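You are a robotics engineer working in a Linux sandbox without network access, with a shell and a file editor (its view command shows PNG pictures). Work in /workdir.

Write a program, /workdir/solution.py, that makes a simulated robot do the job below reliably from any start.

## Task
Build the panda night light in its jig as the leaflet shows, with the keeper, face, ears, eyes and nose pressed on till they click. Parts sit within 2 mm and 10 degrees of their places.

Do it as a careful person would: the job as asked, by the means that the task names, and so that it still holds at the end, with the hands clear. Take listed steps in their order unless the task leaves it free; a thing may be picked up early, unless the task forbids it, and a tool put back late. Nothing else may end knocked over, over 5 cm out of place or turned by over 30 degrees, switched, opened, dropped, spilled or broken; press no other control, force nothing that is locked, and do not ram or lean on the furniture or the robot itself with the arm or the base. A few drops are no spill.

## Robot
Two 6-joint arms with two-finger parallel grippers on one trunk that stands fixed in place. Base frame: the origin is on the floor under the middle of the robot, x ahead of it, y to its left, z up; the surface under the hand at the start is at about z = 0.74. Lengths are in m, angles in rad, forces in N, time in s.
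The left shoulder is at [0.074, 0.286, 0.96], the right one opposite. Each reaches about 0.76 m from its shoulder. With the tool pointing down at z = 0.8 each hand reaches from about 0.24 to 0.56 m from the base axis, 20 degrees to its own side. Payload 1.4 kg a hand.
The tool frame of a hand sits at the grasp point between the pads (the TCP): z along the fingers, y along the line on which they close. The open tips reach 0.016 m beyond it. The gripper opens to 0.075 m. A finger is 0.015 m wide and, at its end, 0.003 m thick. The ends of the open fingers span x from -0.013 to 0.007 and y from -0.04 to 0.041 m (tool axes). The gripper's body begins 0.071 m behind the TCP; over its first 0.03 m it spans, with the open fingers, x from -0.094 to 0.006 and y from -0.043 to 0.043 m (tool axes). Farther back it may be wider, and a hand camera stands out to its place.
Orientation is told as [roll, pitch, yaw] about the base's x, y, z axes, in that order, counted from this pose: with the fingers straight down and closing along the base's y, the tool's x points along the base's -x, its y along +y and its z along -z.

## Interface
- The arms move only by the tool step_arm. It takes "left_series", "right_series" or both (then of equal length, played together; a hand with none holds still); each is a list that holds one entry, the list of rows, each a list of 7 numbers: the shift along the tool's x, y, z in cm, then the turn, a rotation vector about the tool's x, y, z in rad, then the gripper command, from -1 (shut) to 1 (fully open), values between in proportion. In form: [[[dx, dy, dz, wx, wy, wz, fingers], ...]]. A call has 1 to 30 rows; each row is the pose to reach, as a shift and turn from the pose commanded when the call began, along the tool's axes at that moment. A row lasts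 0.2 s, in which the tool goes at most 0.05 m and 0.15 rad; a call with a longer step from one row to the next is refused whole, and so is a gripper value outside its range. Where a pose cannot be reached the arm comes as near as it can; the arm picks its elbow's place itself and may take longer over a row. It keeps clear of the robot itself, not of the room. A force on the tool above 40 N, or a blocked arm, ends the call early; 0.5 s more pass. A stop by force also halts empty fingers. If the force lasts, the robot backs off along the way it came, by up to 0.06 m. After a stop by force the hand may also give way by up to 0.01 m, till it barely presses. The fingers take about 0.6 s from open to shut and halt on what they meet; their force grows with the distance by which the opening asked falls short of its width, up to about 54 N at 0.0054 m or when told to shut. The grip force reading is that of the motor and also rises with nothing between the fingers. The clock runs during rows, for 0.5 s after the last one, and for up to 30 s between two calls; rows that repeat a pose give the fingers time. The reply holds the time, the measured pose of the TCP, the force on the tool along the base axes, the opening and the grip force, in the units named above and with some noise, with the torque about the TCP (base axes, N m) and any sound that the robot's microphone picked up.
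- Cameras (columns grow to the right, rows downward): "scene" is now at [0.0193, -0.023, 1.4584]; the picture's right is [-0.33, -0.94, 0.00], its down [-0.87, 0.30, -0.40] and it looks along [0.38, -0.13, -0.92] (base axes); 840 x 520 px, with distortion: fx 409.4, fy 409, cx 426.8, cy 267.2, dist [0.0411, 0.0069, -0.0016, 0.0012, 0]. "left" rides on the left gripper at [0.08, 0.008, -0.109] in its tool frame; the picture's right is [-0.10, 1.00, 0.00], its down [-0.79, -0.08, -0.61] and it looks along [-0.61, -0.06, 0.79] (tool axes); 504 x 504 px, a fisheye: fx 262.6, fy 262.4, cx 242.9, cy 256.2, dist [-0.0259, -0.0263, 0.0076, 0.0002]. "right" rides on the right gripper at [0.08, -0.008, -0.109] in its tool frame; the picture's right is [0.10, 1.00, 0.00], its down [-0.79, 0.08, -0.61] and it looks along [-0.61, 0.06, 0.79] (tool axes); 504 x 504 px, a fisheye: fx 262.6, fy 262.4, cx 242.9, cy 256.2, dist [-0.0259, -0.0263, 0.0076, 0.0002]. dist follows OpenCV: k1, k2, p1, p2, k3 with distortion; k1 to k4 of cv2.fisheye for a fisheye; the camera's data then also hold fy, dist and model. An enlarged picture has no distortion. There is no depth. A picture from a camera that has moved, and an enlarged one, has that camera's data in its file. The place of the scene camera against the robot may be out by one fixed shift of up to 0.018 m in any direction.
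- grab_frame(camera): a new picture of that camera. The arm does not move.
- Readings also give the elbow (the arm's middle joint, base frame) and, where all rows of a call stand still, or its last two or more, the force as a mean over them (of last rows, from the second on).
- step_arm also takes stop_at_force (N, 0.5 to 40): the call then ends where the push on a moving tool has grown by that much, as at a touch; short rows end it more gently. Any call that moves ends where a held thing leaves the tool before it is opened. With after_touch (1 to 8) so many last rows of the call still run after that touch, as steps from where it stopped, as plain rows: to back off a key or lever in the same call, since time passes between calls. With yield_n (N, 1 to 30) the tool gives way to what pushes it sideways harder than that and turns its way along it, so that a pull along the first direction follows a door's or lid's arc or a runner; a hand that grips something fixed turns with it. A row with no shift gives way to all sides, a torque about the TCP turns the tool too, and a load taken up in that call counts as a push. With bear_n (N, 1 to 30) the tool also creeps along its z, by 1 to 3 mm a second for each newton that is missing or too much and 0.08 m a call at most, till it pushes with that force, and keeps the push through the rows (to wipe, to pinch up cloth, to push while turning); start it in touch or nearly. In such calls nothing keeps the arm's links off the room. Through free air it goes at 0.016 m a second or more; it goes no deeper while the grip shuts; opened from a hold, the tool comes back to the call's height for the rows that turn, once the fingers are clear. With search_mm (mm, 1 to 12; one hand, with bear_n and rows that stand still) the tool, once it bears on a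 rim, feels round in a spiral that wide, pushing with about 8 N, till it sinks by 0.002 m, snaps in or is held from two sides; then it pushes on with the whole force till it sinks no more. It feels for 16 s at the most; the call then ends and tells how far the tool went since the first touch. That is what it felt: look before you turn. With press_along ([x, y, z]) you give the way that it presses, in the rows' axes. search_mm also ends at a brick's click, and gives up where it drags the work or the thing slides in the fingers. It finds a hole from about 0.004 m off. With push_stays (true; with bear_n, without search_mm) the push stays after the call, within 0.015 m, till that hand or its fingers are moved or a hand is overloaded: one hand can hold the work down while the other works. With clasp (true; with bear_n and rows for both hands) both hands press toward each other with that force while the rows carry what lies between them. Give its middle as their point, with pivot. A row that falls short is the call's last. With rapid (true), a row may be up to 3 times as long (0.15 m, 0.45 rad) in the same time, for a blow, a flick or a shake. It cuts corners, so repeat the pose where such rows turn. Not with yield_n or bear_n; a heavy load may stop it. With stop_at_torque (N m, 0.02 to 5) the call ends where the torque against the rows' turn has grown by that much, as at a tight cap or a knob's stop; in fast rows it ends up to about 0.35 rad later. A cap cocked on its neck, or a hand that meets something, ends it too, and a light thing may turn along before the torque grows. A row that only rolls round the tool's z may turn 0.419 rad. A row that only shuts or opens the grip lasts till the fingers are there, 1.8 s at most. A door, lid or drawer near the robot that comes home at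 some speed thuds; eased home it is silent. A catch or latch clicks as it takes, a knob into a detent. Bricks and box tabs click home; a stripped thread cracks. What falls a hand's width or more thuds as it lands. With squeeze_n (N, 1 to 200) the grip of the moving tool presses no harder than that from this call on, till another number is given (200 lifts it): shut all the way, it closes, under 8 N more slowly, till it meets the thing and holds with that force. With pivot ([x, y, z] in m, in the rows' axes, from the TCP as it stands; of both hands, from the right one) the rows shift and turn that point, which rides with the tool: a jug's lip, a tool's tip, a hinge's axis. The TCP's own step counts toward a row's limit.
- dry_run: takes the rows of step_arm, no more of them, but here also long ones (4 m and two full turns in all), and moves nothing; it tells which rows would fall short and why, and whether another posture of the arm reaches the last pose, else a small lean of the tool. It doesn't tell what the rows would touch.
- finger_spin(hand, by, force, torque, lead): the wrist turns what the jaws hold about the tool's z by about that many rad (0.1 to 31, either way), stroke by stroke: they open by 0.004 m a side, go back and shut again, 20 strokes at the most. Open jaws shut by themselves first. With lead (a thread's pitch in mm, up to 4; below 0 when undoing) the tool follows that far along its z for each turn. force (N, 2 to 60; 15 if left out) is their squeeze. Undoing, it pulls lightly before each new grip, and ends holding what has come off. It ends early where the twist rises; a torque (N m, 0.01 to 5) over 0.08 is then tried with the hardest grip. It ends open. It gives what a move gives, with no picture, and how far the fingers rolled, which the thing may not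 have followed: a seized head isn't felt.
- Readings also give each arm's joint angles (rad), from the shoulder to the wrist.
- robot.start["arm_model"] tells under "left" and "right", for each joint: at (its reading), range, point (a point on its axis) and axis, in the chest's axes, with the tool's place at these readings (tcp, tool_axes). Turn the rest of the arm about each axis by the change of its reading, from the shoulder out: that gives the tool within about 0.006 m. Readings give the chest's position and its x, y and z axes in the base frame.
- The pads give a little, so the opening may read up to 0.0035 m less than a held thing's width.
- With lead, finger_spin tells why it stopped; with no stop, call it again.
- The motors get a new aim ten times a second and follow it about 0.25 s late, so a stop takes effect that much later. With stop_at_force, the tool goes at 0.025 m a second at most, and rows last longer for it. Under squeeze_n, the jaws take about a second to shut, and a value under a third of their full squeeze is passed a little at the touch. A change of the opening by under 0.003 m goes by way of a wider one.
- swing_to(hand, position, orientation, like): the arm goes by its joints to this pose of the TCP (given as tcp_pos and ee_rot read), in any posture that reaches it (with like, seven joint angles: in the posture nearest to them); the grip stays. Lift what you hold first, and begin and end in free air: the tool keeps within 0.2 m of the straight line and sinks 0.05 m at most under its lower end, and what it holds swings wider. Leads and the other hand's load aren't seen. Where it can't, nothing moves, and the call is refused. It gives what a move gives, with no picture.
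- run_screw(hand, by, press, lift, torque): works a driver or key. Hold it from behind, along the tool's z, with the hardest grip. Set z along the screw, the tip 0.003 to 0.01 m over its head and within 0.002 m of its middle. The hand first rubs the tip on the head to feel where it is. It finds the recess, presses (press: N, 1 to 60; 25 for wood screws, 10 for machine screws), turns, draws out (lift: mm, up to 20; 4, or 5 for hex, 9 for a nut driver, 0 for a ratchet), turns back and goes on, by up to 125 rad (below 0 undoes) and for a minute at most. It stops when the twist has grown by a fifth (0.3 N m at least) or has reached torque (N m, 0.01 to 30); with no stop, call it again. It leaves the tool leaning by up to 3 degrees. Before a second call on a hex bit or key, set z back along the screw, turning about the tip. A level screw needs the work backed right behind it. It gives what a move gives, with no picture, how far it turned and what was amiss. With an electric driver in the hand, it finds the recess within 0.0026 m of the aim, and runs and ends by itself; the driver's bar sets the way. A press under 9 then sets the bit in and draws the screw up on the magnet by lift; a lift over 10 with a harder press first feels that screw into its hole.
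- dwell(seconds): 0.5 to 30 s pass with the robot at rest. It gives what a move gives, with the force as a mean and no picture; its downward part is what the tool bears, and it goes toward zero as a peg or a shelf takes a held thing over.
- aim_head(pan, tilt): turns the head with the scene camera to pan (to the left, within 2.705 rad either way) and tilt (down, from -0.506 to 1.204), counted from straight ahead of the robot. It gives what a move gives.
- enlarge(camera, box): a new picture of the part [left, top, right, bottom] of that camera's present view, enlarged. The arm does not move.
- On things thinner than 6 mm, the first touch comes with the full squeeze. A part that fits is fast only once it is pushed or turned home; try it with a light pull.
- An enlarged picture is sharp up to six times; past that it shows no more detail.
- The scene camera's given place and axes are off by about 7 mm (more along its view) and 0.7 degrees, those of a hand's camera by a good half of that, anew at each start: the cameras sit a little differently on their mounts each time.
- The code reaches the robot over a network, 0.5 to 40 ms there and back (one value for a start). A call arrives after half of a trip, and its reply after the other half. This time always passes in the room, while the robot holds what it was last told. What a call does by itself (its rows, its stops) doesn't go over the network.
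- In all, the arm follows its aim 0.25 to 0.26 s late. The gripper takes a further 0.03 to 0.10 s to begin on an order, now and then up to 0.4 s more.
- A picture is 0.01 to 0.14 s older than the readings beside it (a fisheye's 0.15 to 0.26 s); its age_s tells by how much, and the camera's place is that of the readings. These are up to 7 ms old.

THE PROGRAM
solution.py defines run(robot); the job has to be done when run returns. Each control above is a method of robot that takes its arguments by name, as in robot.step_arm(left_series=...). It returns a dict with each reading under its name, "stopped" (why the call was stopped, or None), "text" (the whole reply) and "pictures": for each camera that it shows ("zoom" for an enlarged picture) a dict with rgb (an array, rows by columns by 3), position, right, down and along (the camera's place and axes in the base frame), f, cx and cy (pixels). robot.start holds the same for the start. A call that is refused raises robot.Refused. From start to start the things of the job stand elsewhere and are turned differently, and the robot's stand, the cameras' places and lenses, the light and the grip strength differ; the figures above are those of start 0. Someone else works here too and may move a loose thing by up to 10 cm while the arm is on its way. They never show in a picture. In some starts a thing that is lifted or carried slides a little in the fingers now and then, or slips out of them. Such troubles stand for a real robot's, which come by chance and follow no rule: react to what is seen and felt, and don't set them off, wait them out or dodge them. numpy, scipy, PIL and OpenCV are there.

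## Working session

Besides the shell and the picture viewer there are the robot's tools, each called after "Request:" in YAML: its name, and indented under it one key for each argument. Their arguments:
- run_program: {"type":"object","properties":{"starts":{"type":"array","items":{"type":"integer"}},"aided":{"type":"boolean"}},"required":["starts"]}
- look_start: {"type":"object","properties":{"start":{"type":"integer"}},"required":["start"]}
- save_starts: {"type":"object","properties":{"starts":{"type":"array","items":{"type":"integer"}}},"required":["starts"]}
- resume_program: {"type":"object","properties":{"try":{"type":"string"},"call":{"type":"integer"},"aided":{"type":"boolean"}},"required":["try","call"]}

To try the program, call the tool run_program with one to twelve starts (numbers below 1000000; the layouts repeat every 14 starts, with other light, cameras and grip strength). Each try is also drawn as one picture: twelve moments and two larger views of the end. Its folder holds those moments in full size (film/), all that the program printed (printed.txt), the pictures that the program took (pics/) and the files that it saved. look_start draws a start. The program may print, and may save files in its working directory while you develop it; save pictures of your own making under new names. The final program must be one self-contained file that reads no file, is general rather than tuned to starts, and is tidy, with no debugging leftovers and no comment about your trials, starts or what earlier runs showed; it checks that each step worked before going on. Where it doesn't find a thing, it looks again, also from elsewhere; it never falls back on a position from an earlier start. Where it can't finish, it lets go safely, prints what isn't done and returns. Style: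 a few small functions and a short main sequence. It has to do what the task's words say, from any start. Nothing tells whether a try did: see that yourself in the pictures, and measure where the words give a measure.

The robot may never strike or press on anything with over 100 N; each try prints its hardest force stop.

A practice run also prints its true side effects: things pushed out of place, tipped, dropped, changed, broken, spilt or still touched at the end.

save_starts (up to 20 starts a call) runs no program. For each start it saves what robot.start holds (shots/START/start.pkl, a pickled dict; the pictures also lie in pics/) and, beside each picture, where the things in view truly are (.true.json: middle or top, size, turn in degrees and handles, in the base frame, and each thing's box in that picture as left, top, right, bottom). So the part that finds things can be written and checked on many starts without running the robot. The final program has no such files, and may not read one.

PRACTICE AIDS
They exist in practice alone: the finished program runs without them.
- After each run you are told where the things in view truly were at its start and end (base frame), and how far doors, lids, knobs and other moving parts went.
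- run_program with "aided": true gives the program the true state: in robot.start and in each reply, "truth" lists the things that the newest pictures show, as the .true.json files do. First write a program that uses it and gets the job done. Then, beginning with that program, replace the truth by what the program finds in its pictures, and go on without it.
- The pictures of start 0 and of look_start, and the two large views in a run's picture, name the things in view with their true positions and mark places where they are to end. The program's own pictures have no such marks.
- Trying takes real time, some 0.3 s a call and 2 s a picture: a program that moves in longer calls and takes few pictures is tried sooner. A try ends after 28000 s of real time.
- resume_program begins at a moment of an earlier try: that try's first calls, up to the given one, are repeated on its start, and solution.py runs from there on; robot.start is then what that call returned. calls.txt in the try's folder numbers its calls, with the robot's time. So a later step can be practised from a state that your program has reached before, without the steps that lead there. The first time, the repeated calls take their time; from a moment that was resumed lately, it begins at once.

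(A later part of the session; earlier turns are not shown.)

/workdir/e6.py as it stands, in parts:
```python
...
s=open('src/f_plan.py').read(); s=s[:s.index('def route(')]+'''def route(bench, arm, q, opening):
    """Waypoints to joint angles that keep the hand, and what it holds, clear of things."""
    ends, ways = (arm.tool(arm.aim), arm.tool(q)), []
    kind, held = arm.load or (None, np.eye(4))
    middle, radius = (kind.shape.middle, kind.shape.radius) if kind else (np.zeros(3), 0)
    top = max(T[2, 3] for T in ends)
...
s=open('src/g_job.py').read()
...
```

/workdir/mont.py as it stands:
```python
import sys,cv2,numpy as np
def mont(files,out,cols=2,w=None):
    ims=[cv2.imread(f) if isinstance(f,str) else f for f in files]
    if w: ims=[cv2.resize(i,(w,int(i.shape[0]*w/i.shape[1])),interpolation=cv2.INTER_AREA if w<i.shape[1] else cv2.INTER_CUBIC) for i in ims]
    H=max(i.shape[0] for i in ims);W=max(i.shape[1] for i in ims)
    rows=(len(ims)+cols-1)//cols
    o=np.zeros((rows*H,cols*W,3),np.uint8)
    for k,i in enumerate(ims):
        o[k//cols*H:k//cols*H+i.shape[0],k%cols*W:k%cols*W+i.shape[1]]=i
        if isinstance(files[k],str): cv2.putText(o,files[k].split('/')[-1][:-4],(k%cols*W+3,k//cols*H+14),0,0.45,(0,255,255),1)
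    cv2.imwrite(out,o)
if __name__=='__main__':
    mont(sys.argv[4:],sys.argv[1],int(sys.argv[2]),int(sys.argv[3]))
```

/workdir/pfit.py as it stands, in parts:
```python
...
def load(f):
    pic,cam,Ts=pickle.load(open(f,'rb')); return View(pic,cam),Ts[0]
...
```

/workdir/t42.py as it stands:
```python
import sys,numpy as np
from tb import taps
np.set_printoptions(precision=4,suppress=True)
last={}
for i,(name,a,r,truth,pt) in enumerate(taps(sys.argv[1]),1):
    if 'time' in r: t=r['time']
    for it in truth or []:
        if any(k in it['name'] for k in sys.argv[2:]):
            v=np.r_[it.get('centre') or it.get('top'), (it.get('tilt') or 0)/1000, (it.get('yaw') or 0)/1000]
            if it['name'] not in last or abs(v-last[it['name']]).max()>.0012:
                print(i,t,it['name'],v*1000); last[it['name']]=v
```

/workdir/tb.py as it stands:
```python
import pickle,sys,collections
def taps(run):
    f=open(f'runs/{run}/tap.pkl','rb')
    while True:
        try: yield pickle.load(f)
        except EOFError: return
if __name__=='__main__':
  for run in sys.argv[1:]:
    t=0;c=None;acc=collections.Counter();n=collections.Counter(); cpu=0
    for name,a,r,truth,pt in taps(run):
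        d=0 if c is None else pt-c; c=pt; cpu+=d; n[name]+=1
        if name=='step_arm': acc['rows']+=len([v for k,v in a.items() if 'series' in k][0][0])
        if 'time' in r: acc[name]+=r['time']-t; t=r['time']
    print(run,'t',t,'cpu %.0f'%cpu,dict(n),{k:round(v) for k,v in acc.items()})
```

```bash
cd /workdir && R=runs/038_start51; awk '/DONE face/{f=1} f' $R/log.txt | grep -v '^seen' | cut -c1-330 | sed -n '1,22p'; awk '/PLAN eye/{f=1} f' $R/log.txt | cut -c1-420 | head -24; ls $R | grep jpg | sed -n 28,40p | tr '\n' ' '; ls runs/038_start67 | grep jpg | tail -9 | tr '\n' ' '; python3 t42.py 038_start51 "panda ear" | awk '{print}' | tail -5;  sed -n 378,390p $R/calls.txt
```

```text
DONE face 1 644.5
inspect ear 0.87 [ 78.19 -78.89 -32.62] tilt 0
PLAN ear 2.4 right seat lean [7.44 7.5 ] grip [ 2.57 -0.   19.31] 0.022 endtilt 0 t 520.5
  pick 0.6 [-0.01 -2.16  0.56  0.67 -0.31 -0.24] 0.027
  left [-1.29  0.77 -0.04]
  gap 0.0202 0.022 45.5
  held 0.67 [ 0.09  0.48 -0.15  0.21  1.61 -0.02]
  sight [0.   0.79] seat [-1.65 -0.41  0.76  0.04  0.74  0.39] part [ 0.98  0.58 13.01 -0.69  0.58 -0.25]
  held 0.68 [ 0.    0.08 -0.09 -0.18 -0.19  0.04]
  sight [0.  0.8] seat [-2.28  0.15  1.65 -0.16  0.54  0.5 ] part [-0.28 -0.15 -0.54  0.09  0.   -0.16]
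  held 0.66 [ 0.15 -0.06 -0.04 -0.03  0.55  0.01]
  sight [0.   0.85] seat [-3.26  1.53  0.9  -0.27  0.66  0.71] part [ 4.89 -1.04 16.36 -0.01 -0.29 -0.64]
  PECK 0 depth -5.6 -5.6 shift [ 2.09  0.78 -2.7 ]
  PECK 1 depth -2.9 -2.9 shift [ 3.48  2.22 -2.7 ]
  held 0.66 [ 0.09 -0.03 -0.11 -0.11  0.1   0.02]
  sight [0.   0.79] seat [-2.67  1.16  1.75 -0.12  0.47  0.72] part [ 2.5   1.36  6.47 -0.03  0.38 -0.09]
  PECK 2 depth 3.8 3.8 shift [ 3.31  1.9  -2.7 ]
  held 0.51 [ 0.18 -0.06 -0.01 -0.13  0.75  0.03]
  sight [0.   0.77] seat [-2.83  1.05  1.72 -0.16  0.44  0.7 ] part [ 2.45  1.39 -0.8  -0.12  1.11 -0.13]
  sits 0.02 [ 0.8  -0.39 -0.07  1.04 -0.29  0.16]
inspect ear 0.92 [   3.83 -175.6   -14.66] tilt 0
PLAN ear 0.5 right seat lean [7.36 7.5 ] grip [-0.43 -0.   17.31] 0.022 endtilt 0 t 789.4
PLAN eye 2.0 right seat lean [0.27 0.26] grip [-1.   0.  17.9] 0.016 endtilt 0 t 882.8
  pick 0.95 [-6.48 -0.18 -0.6  -0.3  -1.36 -0.23] 0.032
  left [-0.31  0.02 -0.23]
  gap 0.015 0.016 37.6
  held 0.95 [-0.39  0.24 -0.43  0.08  0.34  0.  ]
  sight [0.   0.86] seat [-1.7  -1.25  0.7  -0.15  0.88  0.68] part [ 2.37  1.3  12.94  0.17 -0.76 -0.56]
  held 1.0 [-0.04  0.01 -0.01 -0.22 -0.53 -0.  ]
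  sight [0.   0.81] seat [-1.76 -0.22  1.66 -0.05  0.62  0.62] part [-0.27 -0.41  4.53  0.22 -0.14 -0.03]
  held 0.96 [ 0.09 -0.02  0.01  0.04  0.51 -0.  ]
  sight [0.  0.8] seat [-1.52  0.12  1.    0.1   0.8   0.6 ] part [ 2.48 -0.48 10.63 -0.18 -0.49 -0.49]
  press 6.0 z 824.8 [-0.5, -0.4, 8.7]
  PECK 0 depth 0.6 1.3 shift [ 0.83  0.09 -1.34]
  held 1.0 [-0.09  0.04 -0.07 -0.18 -0.59 -0.  ]
  sight [0.   0.82] seat [-2.    0.22  1.87 -0.04  0.76  0.66] part [-0.36  0.92  4.37  0.81 -0.26 -0.04]
   text 1198.0 heard: snap
  press 6.5 z 820.0 [-1.7, -0.7, 9.0]
  PECK 1 depth 5.1 6.1 shift [ 1.89 -0.62 -1.48]
   text 1199.7 right hand out of reach, approached as far as the arm can: row 1 (row 1: the arm can't take that pose from this posture; short by 0.0 m and 0.087 rad)
   text 1199.7 heard: pop
TROUBLE the right arm was held up
  lost 0 0.1602185941762079
TROUBLE the work is not to be seen in the jig
  lost 0 0.18210077767817479
TROUBLE the work is not to be seen in the jig
v028_pick.jpg v029_sight.jpg v030_inspect.jpg v031_pick.jpg v032_sight.jpg v033_sight.jpg v034_sight.jpg v035_sight.jpg v036_sight.jpg v037_sits.jpg v038_inspect.jpg v039_pick.jpg v040_sight.jpg v053_inspect.jpg v054_scan.jpg v055_scan.jpg v056_scan.jpg v057_scan.jpg v058_scan.jpg v059_scan.jpg v060_scan.jpg v061_scan.jpg 405 1270.8 black panda ear [453. -22. 754.  41. 172.]
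406 1277.3 black panda ear [477.  33. 748. 180.  99.]
406 1277.3 black panda ear [453. -22. 754.  41. 172.]
407 1278.0 black panda ear [477.  33. 748. 180.  99.]
407 1278.0 black panda ear [453. -22. 754.  41. 172.]
378 1190.3 s step_arm
379 1196.6 s step_arm
380 1198.0 s step_arm
381 1199.7 s step_arm
382 1201.7 s step_arm
383 1208.2 s step_arm
384 1209.5 s step_arm
385 1210.3 s swing_to
386 1211.8 s step_arm
387 1217.6 s step_arm
388 1221.5 s step_arm
389 1225.9 s step_arm
390 1230.2 s step_arm
```

```bash
cd /workdir && R=runs/038_start51; python3 mont.py m.png 3 560 $R/v032_sight.jpg $R/v033_sight.jpg $R/v036_sight.jpg $R/v037_sits.jpg runs/038_start67/v053_inspect.jpg runs/038_start67/v054_scan.jpg; python3 - <<'E'
from tb import taps
import numpy as np
np.set_printoptions(precision=3,suppress=True,linewidth=200)
for i,(name,a,r,truth,pt) in enumerate(taps('038_start51'),1):
    if 379<=i<=387 and name=='step_arm':
        rows=np.array(a['right_series'][0]) if 'right_series' in a else None
        print(i,r['time'],r['right_tcp_pos'],r['right_joint angles'],r['right_finger_gap'],r['right_contact_force'],None if rows is None else (len(rows),rows[0],rows[-1]),[(t['name'],t['centre']) for t in truth if 'face' in t['name'] and 'panda' in t['name']])
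E
```

```text
379 1196.6 [0.3383, 0.0201, 0.8207] [0.78, 0.773, 0.0, 1.389, 0.923, 1.56, 0.763] 0.015 [0.7, 0.2, 5.9] (29, array([-0.135,  0.072, -1.693,  0.03 , -0.027,  0.015, -1.   ]), array([ 0.677, -1.113,  4.53 ,  0.038,  0.044, -0.001, -1.   ])) [('white panda face', [0.335, -0.005, 0.795])]
380 1198.0 [0.3373, 0.02, 0.8197] [0.782, 0.775, 0.0, 1.389, 0.925, 1.564, 0.763] 0.015 [-1.7, -0.7, 9.0] (4, array([ 0.171, -0.401,  0.479,  0.021,  0.003, -0.   , -1.   ]), array([ 0.524, -1.217,  1.405,  0.063,  0.01 , -0.002, -1.   ])) [('white panda face', [0.335, -0.005, 0.795])]
381 1199.7 [0.3375, 0.0209, 0.822] [0.782, 0.771, 0.0, 1.388, 0.927, 1.56, 0.764] 0.0186 [0.3, 0.0, -0.5] (3, array([ 0.   , -0.   ,  0.   , -0.   , -0.   ,  0.   , -0.493]), array([ 0.   , -0.   ,  0.   , -0.   , -0.   ,  0.   , -0.493])) [('white panda face', [0.335, -0.005, 0.795])]
382 1201.7 [0.337, 0.0172, 0.8237] [0.771, 0.71, 0.0, 1.487, 0.836, 1.548, 0.759] 0.0185 [2.9, 4.4, -0.4] (7, array([-0.497,  0.415, -1.398, -0.021, -0.022, -0.   , -0.493]), array([-0.463,  0.394, -3.927, -0.021, -0.022, -0.   , -0.493])) [('white panda face', [0.335, -0.005, 0.795])]
383 1208.2 [0.2123, -0.4125, 0.9878] [-0.527, -0.192, 0.0, 1.963, 1.351, 1.566, -0.513] 0.0183 [3.4, -0.9, 2.2] (30, array([ 0.001,  0.001,  0.   , -0.   , -0.   ,  0.   , -0.493]), array([ 12.622, -40.473, -19.166,   0.069,   0.051,   0.018,  -0.493])) [('white panda face', [0.418, -0.005, 0.782])]
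384 1209.5 [0.198, -0.4166, 0.9899] [-0.574, -0.222, 0.0, 1.979, 1.374, 1.566, -0.567] 0.0183 [2.1, -0.3, 1.7] (4, array([ 1.289, -0.401, -0.18 , -0.001,  0.003,  0.001, -0.493]), array([ 1.29 , -0.403, -0.18 , -0.001,  0.003,  0.001, -0.493])) [('white panda face', [0.418, -0.005, 0.782])]
386 1211.8 [0.1991, -0.3995, 1.0154] [-0.503, -0.22, 0.0, 1.881, 1.494, 1.564, -0.504] 0.0 [-1.4, 0.2, -2.8] (2, array([-0.001,  0.002, -0.   , -0.   , -0.   , -0.   , -1.   ]), array([-0.001,  0.002, -0.   , -0.   , -0.   , -0.   , -1.   ])) [('white panda face', [0.418, -0.005, 0.782])]
387 1217.6 [0.3626, -0.1817, 0.8109] [0.377, 0.504, 0.0, 1.887, 0.709, 1.564, -0.051] 0.0 [-2.6, -1.4, -0.1] (26, array([ 0.,  0.,  0.,  0.,  0.,  0., -1.]), array([-16.88 ,  22.062,  21.2  ,  -0.004,  -0.057,  -0.422,  -1.   ])) [('white panda face', [0.418, -0.005, 0.782])]
```

View /workdir/m.png

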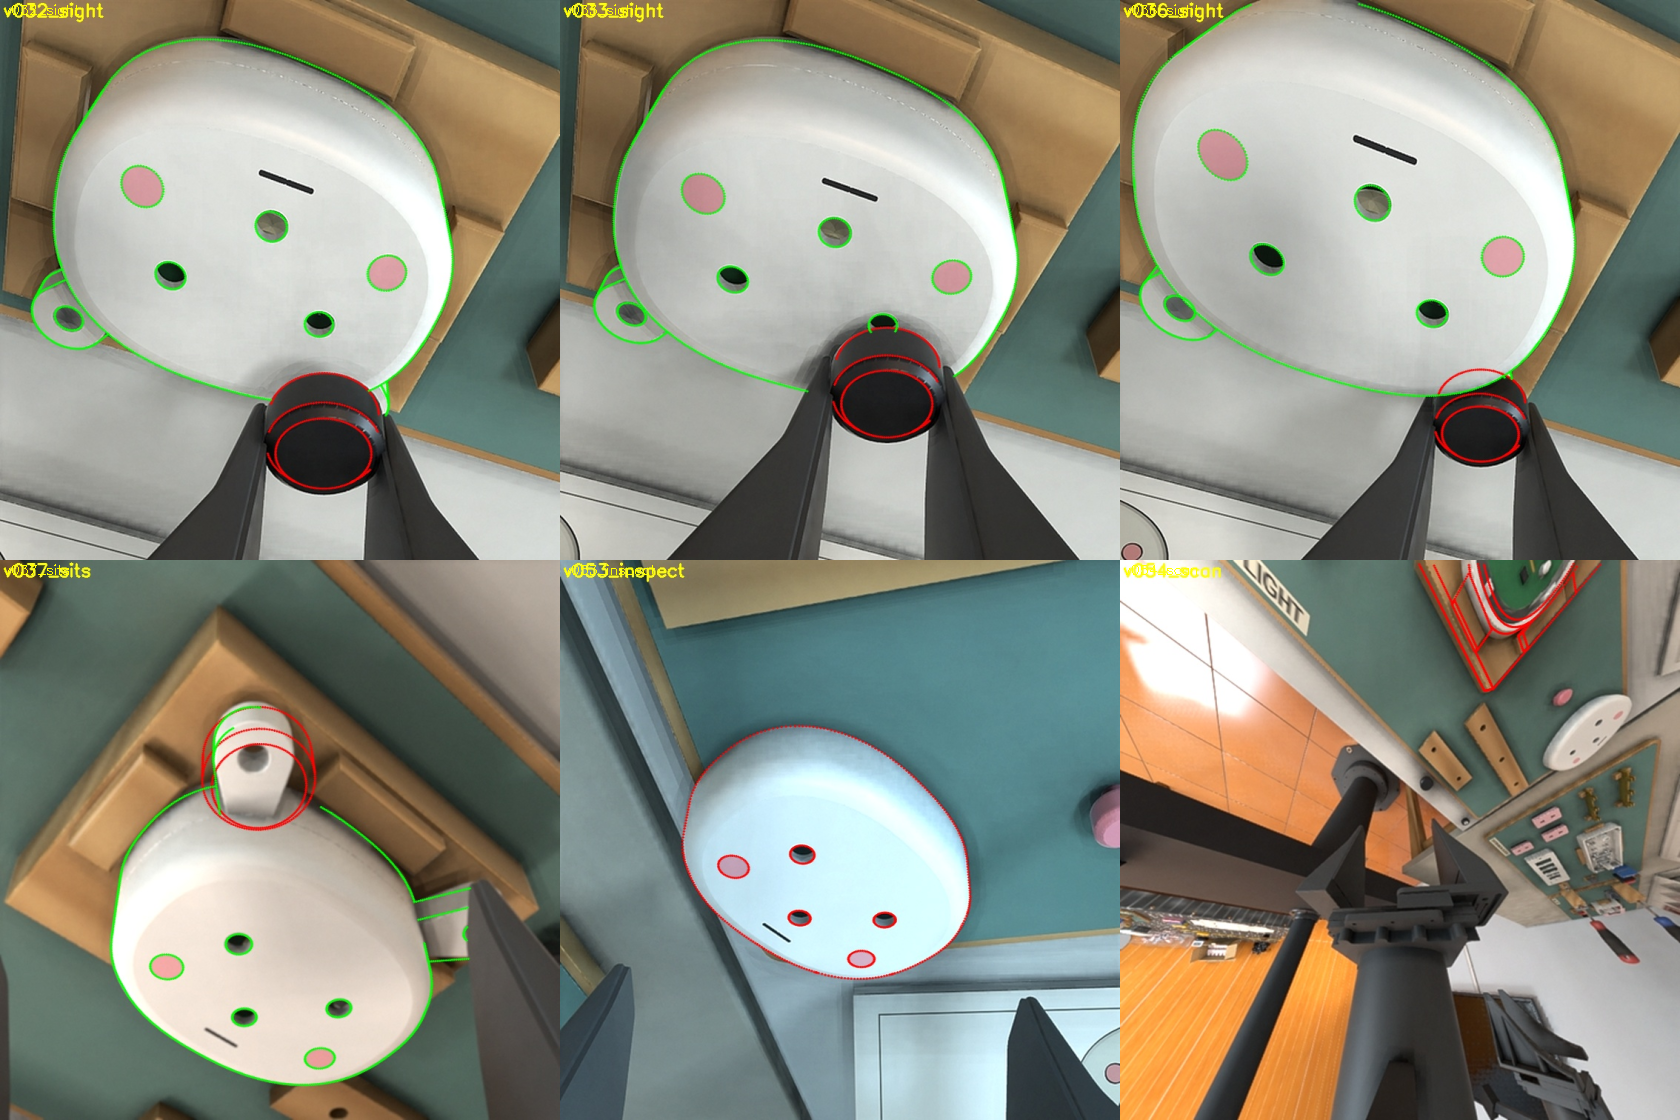

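```bash
cd /workdir && R=runs/038_start51; python3 mont.py m.png 2 700 $R/v030_inspect.jpg $R/v031_pick.jpg; python3 - <<'E'
from tb import taps
import glob
for d in sorted(glob.glob('runs/03[2-8]_*')):
  try:
    for i,(name,a,r,truth,pt) in enumerate(taps(d[5:]),1):
        t=r.get('text','')
        if 'out of reach' in t or r.get('stopped'):
            side='left' if 'left_series' in a or a.get('hand')=='left' else 'right'
            print(d[5:],i,r['time'],side,r[side+'_tcp_pos'],r[side+'_joint angles'],[l[:330] for l in t.split('\n') if 'out of reach' in l or 'stopped' in l])
  except FileNotFoundError: pass
E
python3 -c "
import pickle;s=pickle.load(open('shots/0/start.pkl','rb'));print(s['arm_model']['right']['range'],s['arm_model']['left']['range'])"
```

```text
032_start42 271 835.7 right [0.1791, -0.3176, 0.8068] [-0.056, 0.34, 0.0, 2.398, 0.831, 1.62, -0.056] ["right hand out of reach, approached as far as the arm can: row 5 (row 5: the arm would meet the robot's body; short by 0.006 m and 0.017 rad)"]
032_start42 300 991.5 right [0.1901, -0.3175, 0.8809] [0.22, 0.206, 0.0, 2.258, 1.185, 1.773, -0.279] ["right hand out of reach, approached as far as the arm can: row 20 (row 20: the arm would meet the robot's body; short by 0.01 m and 0.0 rad)"]
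032_start42 330 1150.4 right [0.1793, -0.3177, 0.8066] [-0.065, 0.337, 0.0, 2.4, 0.827, 1.618, -0.047] ["right hand out of reach, approached as far as the arm can: row 5 (row 5: the arm would meet the robot's body; short by 0.006 m and 0.017 rad)"]
032_start42 359 1304.8 right [0.1904, -0.3172, 0.8815] [0.222, 0.206, 0.0, 2.257, 1.189, 1.773, -0.281] ["right hand out of reach, approached as far as the arm can: row 20 (row 20: the arm would meet the robot's body; short by 0.011 m and 0.0 rad)"]
032_start42 482 1750.3 right [0.1851, -0.0504, 0.8872] [1.011, 0.585, 0.0, 1.571, 1.354, 1.487, 0.295] ["right hand out of reach, approached as far as the arm can: row 21 (row 21: the arm would meet the robot's body; short by 0.008 m and 0.0 rad)"]
032_start42 503 1838.8 right [0.1871, -0.0519, 0.8854] [0.948, 0.552, 0.0, 1.63, 1.309, 1.431, 0.435] ["right hand out of reach, approached as far as the arm can: row 21 (row 21: the arm would meet the robot's body; short by 0.007 m and 0.0 rad)"]
032_start42 525 1923.5 right [0.1813, -0.0487, 0.8072] [0.834, 0.553, 0.0, 1.977, 0.852, 1.288, 0.885] ["right hand out of reach, approached as far as the arm can: row 1 (row 1: the arm would meet the robot's body; short by 0.01 m and 0.017 rad)"]
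032_start42 546 2005.5 right [0.1854, -0.0497, 0.8876] [1.016, 0.585, 0.0, 1.567, 1.354, 1.491, 0.284] ["right hand out of reach, approached as far as the arm can: row 21 (row 21: the arm would meet the robot's body; short by 0.008 m and 0.0 rad)"]
032_start55 98 282.9 left [0.5439, 0.0954, 0.8008] [0.206, 1.072, 0.0, 1.035, 0.972, 1.194, 1.777] ['stopped in row 6 (left hand): the held thing left the tool; the commanded pose is now the measured one']
038_start51 381 1199.7 right [0.3375, 0.0209, 0.822] [0.782, 0.771, 0.0, 1.388, 0.927, 1.56, 0.764] ["right hand out of reach, approached as far as the arm can: row 1 (row 1: the arm can't take that pose from this posture; short by 0.0 m and 0.087 rad)"]
038_start54 297 949.3 left [0.5595, -0.03, 0.8079] [0.518, 0.951, 0.0, 1.297, 0.117, 1.302, -0.113] ['stopped in row 11 (left hand): the arm was blocked (hand on something outside); the commanded pose is now the measured one']
038_start57 182 560.4 right [0.4326, -0.009, 0.7929] [0.651, 0.918, 0.0, 1.227, 0.862, 1.339, -0.871] ['stopped in row 6 (right hand): the force on the tool passed its limit at 40 N (the readings are from after the stop); the commanded pose is now the measured one']
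038_start67 159 478.3 left [0.5403, 0.0544, 0.7932] [0.239, 1.086, 0.0, 1.143, 0.777, 0.997, 1.918] ['stopped in row 4 (left hand): the arm was blocked (hand on something outside); the commanded pose is now the measured one']
038_start67 175 524.7 left [0.2229, 0.4042, 1.0372] [-0.44, -0.178, 0.0, 1.754, 1.517, 1.595, -0.496] ['left hand out of reach, approached as far as the arm can: row 22 (row 22: joint 4 at its end (1 is at the shoulder); short by 0.007 m and 0.035 rad)']
038_start69 703 2210.6 left [0.5491, 0.0175, 0.8126] [0.468, 0.939, 0.0, 1.197, 0.435, 1.326, -0.197] ['stopped in row 4 (left hand): the arm was blocked (hand on something outside); the commanded pose is now the measured one']
038_start69 719 2259.5 right [0.5526, -0.0272, 0.8169] [0.433, 0.946, 0.0, 1.162, 0.483, 1.258, -0.246] ['stopped in row 4 (right hand): the arm was blocked (hand on something outside); the commanded pose is now the measured one']
038_start69 744 2336.7 right [0.535, -0.0184, 0.825] [0.469, 0.867, 0.0, 1.271, 0.635, 1.613, 1.667] ['stopped in row 4 (right hand): the arm was blocked (hand on something outside); the commanded pose is now the measured one']
038_start69 757 2373.3 left [0.5243, -0.008, 0.8251] [0.656, 0.895, 0.0, 1.22, 0.663, 1.545, -1.653] ['stopped in row 4 (left hand): the arm was blocked (hand on something outside); the commanded pose is now the measured one']
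[[-2.58309, 3.01942], [-1.53589, 2.05949], [0.0, 0.0], [0.03491, 3.05433], [-1.53589, 1.53589], [0.03491, 3.10669], [-2.05949, 2.05949]] [[-2.58309, 3.01942], [-1.53589, 2.05949], [0.0, 0.0], [0.03491, 3.05433], [-1.53589, 1.53589], [0.03491, 3.10669], [-2.05949, 2.05949]]
```

View /workdir/m.png

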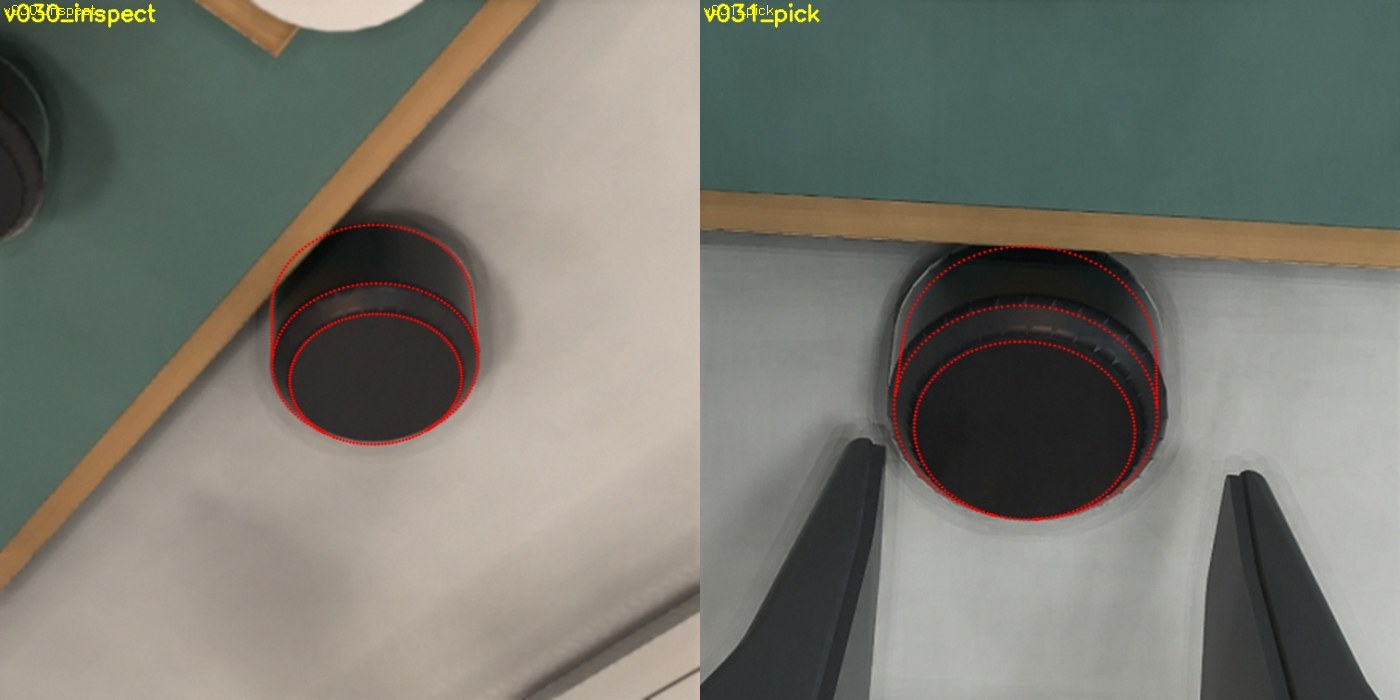

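```bash
cd /workdir && ls src && wc -l src/*.py && cat src/c_view.py
```

```text
a_geo.py
b_shape.py
c_view.py
d_arm.py
e_bench.py
f_plan.py
g_job.py
x_data.py
x_exp.py
x_run.py
y_main.py
z_dev.py
   86 src/a_geo.py
  204 src/b_shape.py
  189 src/c_view.py
  234 src/d_arm.py
  187 src/e_bench.py
  197 src/f_plan.py
  483 src/g_job.py
    9 src/x_data.py
   24 src/x_exp.py
   41 src/x_run.py
   13 src/y_main.py
   24 src/z_dev.py
 1691 total
# ---------------------------------------------------------------- pictures

def camera_pose(picture):
    axes = np.c_[picture["right"], picture["down"], picture["along"]]
    return pose(picture["position"], Rotation.from_matrix(axes).as_matrix())


def project(picture, points):
    """Pixels of points given in the camera's frame."""
    xy, k = points[..., :2] / np.maximum(points[..., 2:], 1e-6), picture.get("dist")
    if picture.get("model") == "fisheye":
        r = norm(points[..., :2], axis=-1, keepdims=True) + 1e-12
        t = np.arctan2(r, points[..., 2:])
        xy = points[..., :2] / r * t * np.polyval([*k[::-1], 1], t * t)
    elif k is not None:
        xy = xy * np.polyval([k[1], k[0], 1], (xy ** 2).sum(-1, keepdims=True))
    return xy * [picture["f"], picture.get("fy", picture["f"])] + [picture["cx"], picture["cy"]]


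PAINTS = {"white": (0.04, 0.04), "mat": (-0.22, 0.08), "wood": (0.31, 0.44), "orange": (0.6, 0.8),
          "pink": (0.42, -0.02), "green": (-0.7, 0.5), "gold": (0.25, 0.9)}


def painted(rgb, paint, slack=1):
    """Which colours are nearest to a paint, going by the log ratios of red to green and green to blue."""
    hue = -np.diff(np.log(rgb + 10), axis=-1)
    far = {name: norm(hue - p, axis=-1) for name, p in PAINTS.items()}
    nearest = np.min([*far.values()], 0)
    if paint in ("black", "white"):
        return (far["white"] <= nearest) & ((rgb.max(-1) < 68) == (paint == "black"))
    return far[paint] <= nearest * slack


def sample(image, pixels):
    maps = np.float32(pixels).reshape(len(pixels), -1, 2)
    parts = [cv2.remap(image, maps[i:i + 30000], None, cv2.INTER_LINEAR, borderMode=cv2.BORDER_REPLICATE)
             for i in range(0, len(maps), 30000)]
    return np.concatenate(parts).reshape(pixels.shape[:-1] + image.shape[2:])


def body(points, T):
    """Those of a part's points that are not on its peg or stem."""
    above = carry(inv(T), points)[:, 2] > -0.5 * MM
    return points[above] if above.any() else points


def doubled(n):
    return np.c_[n[:, 0] ** 2 - n[:, 1] ** 2, 2 * n[:, 0] * n[:, 1]]


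FINE = (1, 0.7, 0.5, 0.35, 0.25, 0.2)


class View:
    """A picture with its camera's pose; fits shapes to the edges in it."""

    def __init__(self, picture, camera, covers=()):
        self.picture, self.camera, self.covers = picture, camera, list(covers)
        self.image, self.fields = picture["rgb"].astype(np.float32), {}

    def pixels(self, points):
        return project(self.picture, carry(inv(self.camera), points))

    def scale(self, T):
        return self.picture["f"] / norm(T[:3, 3] - self.camera[:3, 3])

    def shows(self, points, covers=()):
        u = self.pixels(points)
        seen = ((u > 3) & (u < np.array(self.image.shape[1::-1]) - 4)).all(1)
        for shape, T in [*self.covers, *covers]:
            seen[seen] = ~shape.hides(carry(inv(T), self.camera[:3, 3]), carry(inv(T), points[seen]))
        return seen

    def edges(self, shape, T, covers=()):
        """Points, pixels, normals and lengths of the pieces of edge that should show."""
        i = shape.outline(carry(inv(T), self.camera[:3, 3]))
        i = i[self.shows(carry(T, shape.points[i]), covers)]
        points = carry(T, shape.points[i])
        u = self.pixels(points)
        along = self.pixels(points + shape.piece[i] @ T[:3, :3].T) - u
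        length = norm(along, axis=1) + 1e-9
        return points, u, along[:, ::-1] * [1, -1] / length[:, None], length

    def field(self, blur, faint=0.25):
        """The direction of the edges at each pixel, as a doubled angle."""
        blur = max(1, round(blur / 2))
        if (blur, faint) not in self.fields:
            smooth = cv2.GaussianBlur(np.log(self.image + 20), (0, 0), blur)
            g = cv2.Sobel(smooth, -1, 1, 0) + 1j * cv2.Sobel(smooth, -1, 0, 1)
            z = (g * g).sum(2) / ((abs(g) ** 2).sum(2) + (faint / blur) ** 2)
            self.fields[blur, faint] = cv2.GaussianBlur(np.float32(np.dstack([z.real, z.imag])), (0, 0), blur)
        return self.fields[blur, faint]

    def scores(self, shape, T, shifts, blur, covers=(), paint=None):
        """How well the shape fits when moved by each of the shifts."""
        points, _, n, length = self.edges(shape, T, covers)
        if len(points) < 10:
            return np.zeros(len(shifts))
        i = np.searchsorted(np.cumsum(length), np.linspace(0, length.sum(), 122)[1:-1])
        found = sample(self.field(blur * self.scale(T)), self.pixels(points[i] + shifts[:, None]))
        tint = self.tint(paint, body(points[i], T)[::4] + shifts[:, None]) if paint else 1
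        return (found * doubled(n[i])).sum(2).mean(1) * tint

    def sweep(self, shape, T, shifts, blur, covers=(), paint=None):
        """How well the shape fits at best when moved by one of the shifts, and its pose then."""
        scores = self.scores(shape, T, shifts, blur, covers, paint)
        return scores.max(), pose(shifts[scores.argmax()]) @ T

    def locate(self, kind, T, shifts, give, covers=()):
        """How well a part near a pose matches, and where it is: the best of a few likely places."""
        scores, fits = self.scores(kind.shape, T, shifts, 0.8 * MM, covers, kind.paint), []
        ray = unit(T[:3, 3] - self.camera[:3, 3])
        for _ in range(3):
            shift = shifts[scores.argmax()]
            found = self.fit(kind.shape, pose(shift) @ T, give, T, covers, FINE)[1]
            fits.append((self.match(kind, found, covers), found))
            scores[norm(np.cross(shifts - shift, ray), axis=1) < 2 * MM] = -1
        return max(fits, key=lambda fit: fit[0])

    def around(self, T, across, deep, step):
        """Shifts across the line of sight to a pose, and along it."""
        ray = unit(T[:3, 3] - self.camera[:3, 3])
        right = unit(np.cross(self.camera[:3, 1], ray))
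        steps = grid(span(across, step), span(across, step), span(deep, 4 * step))
        return steps @ np.array([right, np.cross(ray, right), ray])

    def seek(self, u, n, reach):
        """The offset along n of the best edge near each pixel, and its weight."""
        k = span(reach * 1.5 + 4, 1)
        lines = u[:, None] + k[:, None] * n[:, None]
        profile = sum(sample(self.image, lines + j * n[:, None, ::-1] * [1, -1]) for j in (-1.5, 0, 1.5)) / 3
        slope = norm(gaussian_filter1d(profile, 1, axis=1, order=1), axis=2)
        contrast = (slope / (gaussian_filter1d(profile.mean(2), 2, axis=1) + 20))[:, 1:-1]
        a, b, c = slope[:, :-2], slope[:, 1:-1], slope[:, 2:]
        merit = ((b > a) & (b >= c)) * np.sqrt(contrast) * np.exp(-0.5 * (k[1:-1] / reach) ** 2)
        best = np.arange(len(u)), merit.argmax(1)
        offset = k[1:-1][best[1]] + np.clip(0.5 * (a - c)[best] / ((a - 2 * b + c)[best] - 1e-9), -1, 1)
        return offset, (merit[best] > 0) * contrast[best] ** 2 / (contrast[best] ** 2 + 0.04 ** 2)

    def fit(self, shape, T, spread, prior=None, covers=(), reaches=(2, 1.4, 1, 0.7, 0.5, 0.35, 0.25, 0.25)):
        """The share of the edges found, and the pose that lays the shape on them."""
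        prior, trust = T if prior is None else prior, np.diag(1 / np.square([*spread, 0.15 * MM / shape.radius]))
        for reach in reaches:
            points, u, n, length = self.edges(shape, T, covers)
            if len(points) < 10:
                return 0, T
            slack = max(reach * MM * self.scale(T), 1.5) / 3
            offset, weight = self.seek(u, n, 3 * slack)
            moves = [*np.eye(3)] + [np.cross(axis, points - T[:3, 3]) for axis in np.eye(3)]
            moves.append(points - points.mean(0))  # the shape's size is not known exactly either
            J = np.array([((self.pixels(points + m * 1e-5) - u) * n).sum(1) * 1e5 for m in moves]).T
            step = np.zeros(7)
            for _ in range(4):
                w = weight * np.minimum(length, 6) / 12 / (slack + (offset - J @ step) ** 2 / slack) ** 2
                step = np.linalg.solve(J.T * w @ J + trust, J.T * w @ offset + trust @ [*diff(prior, T), 0])
            T = nudge(T, step[:6])
        return np.average(weight * (abs(offset - J @ step) < 1.2), weights=length), T

    def tint(self, paint, outlines):
        """How well the picture has a paint just inside outlines, from 0 to 1."""
        if paint not in self.fields:
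            self.fields[paint] = np.float32(painted(cv2.GaussianBlur(self.image, (0, 0), 0.7), paint, 1.8))
        inside = 0.8 * outlines + 0.2 * outlines.mean(-2, keepdims=True)
        return np.minimum(sample(self.fields[paint], self.pixels(inside)).mean(-1) / 0.4, 1)

    def match(self, kind, T, covers=()):
        """How well the picture shows a part in a pose: its edges, their way and its paint."""
        points, u, n, length = self.edges(kind.shape, T, covers)
        if len(points) < 10:
            return 0
        found = (sample(self.field(0, 0.12), u) * doubled(n)).sum(1)
        seen = length.sum() / self.scale(T) / (4.25 * MM * np.sqrt(kind.area))
        return np.average(found, weights=length) * self.tint(kind.paint, body(points, T)) * min(seen, 2) ** 0.3


def spread(shift, lift, tilt, spin):
    """How far a pose may be off: in mm sideways and in height, in degrees of tilt and about the vertical."""
    return np.array([shift * MM, shift * MM, lift * MM, tilt * DEG, tilt * DEG, spin * DEG])


def enlarge(robot, name, lens, point, radius):
    """An enlarged picture of the room round a point, which is given in the camera's frame."""
    size = np.array(lens["rgb"].shape[1::-1])
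    half = np.clip(radius / norm(point) * lens["f"] / size[1], 1 / 12, 0.49) * size
    middle = np.clip(project(lens, point), half, size - half)
    box = [int(v) for v in (*(middle - half), *(middle + half))]
    return robot.enlarge(camera=name, box=box)["pictures"]["zoom"]
```

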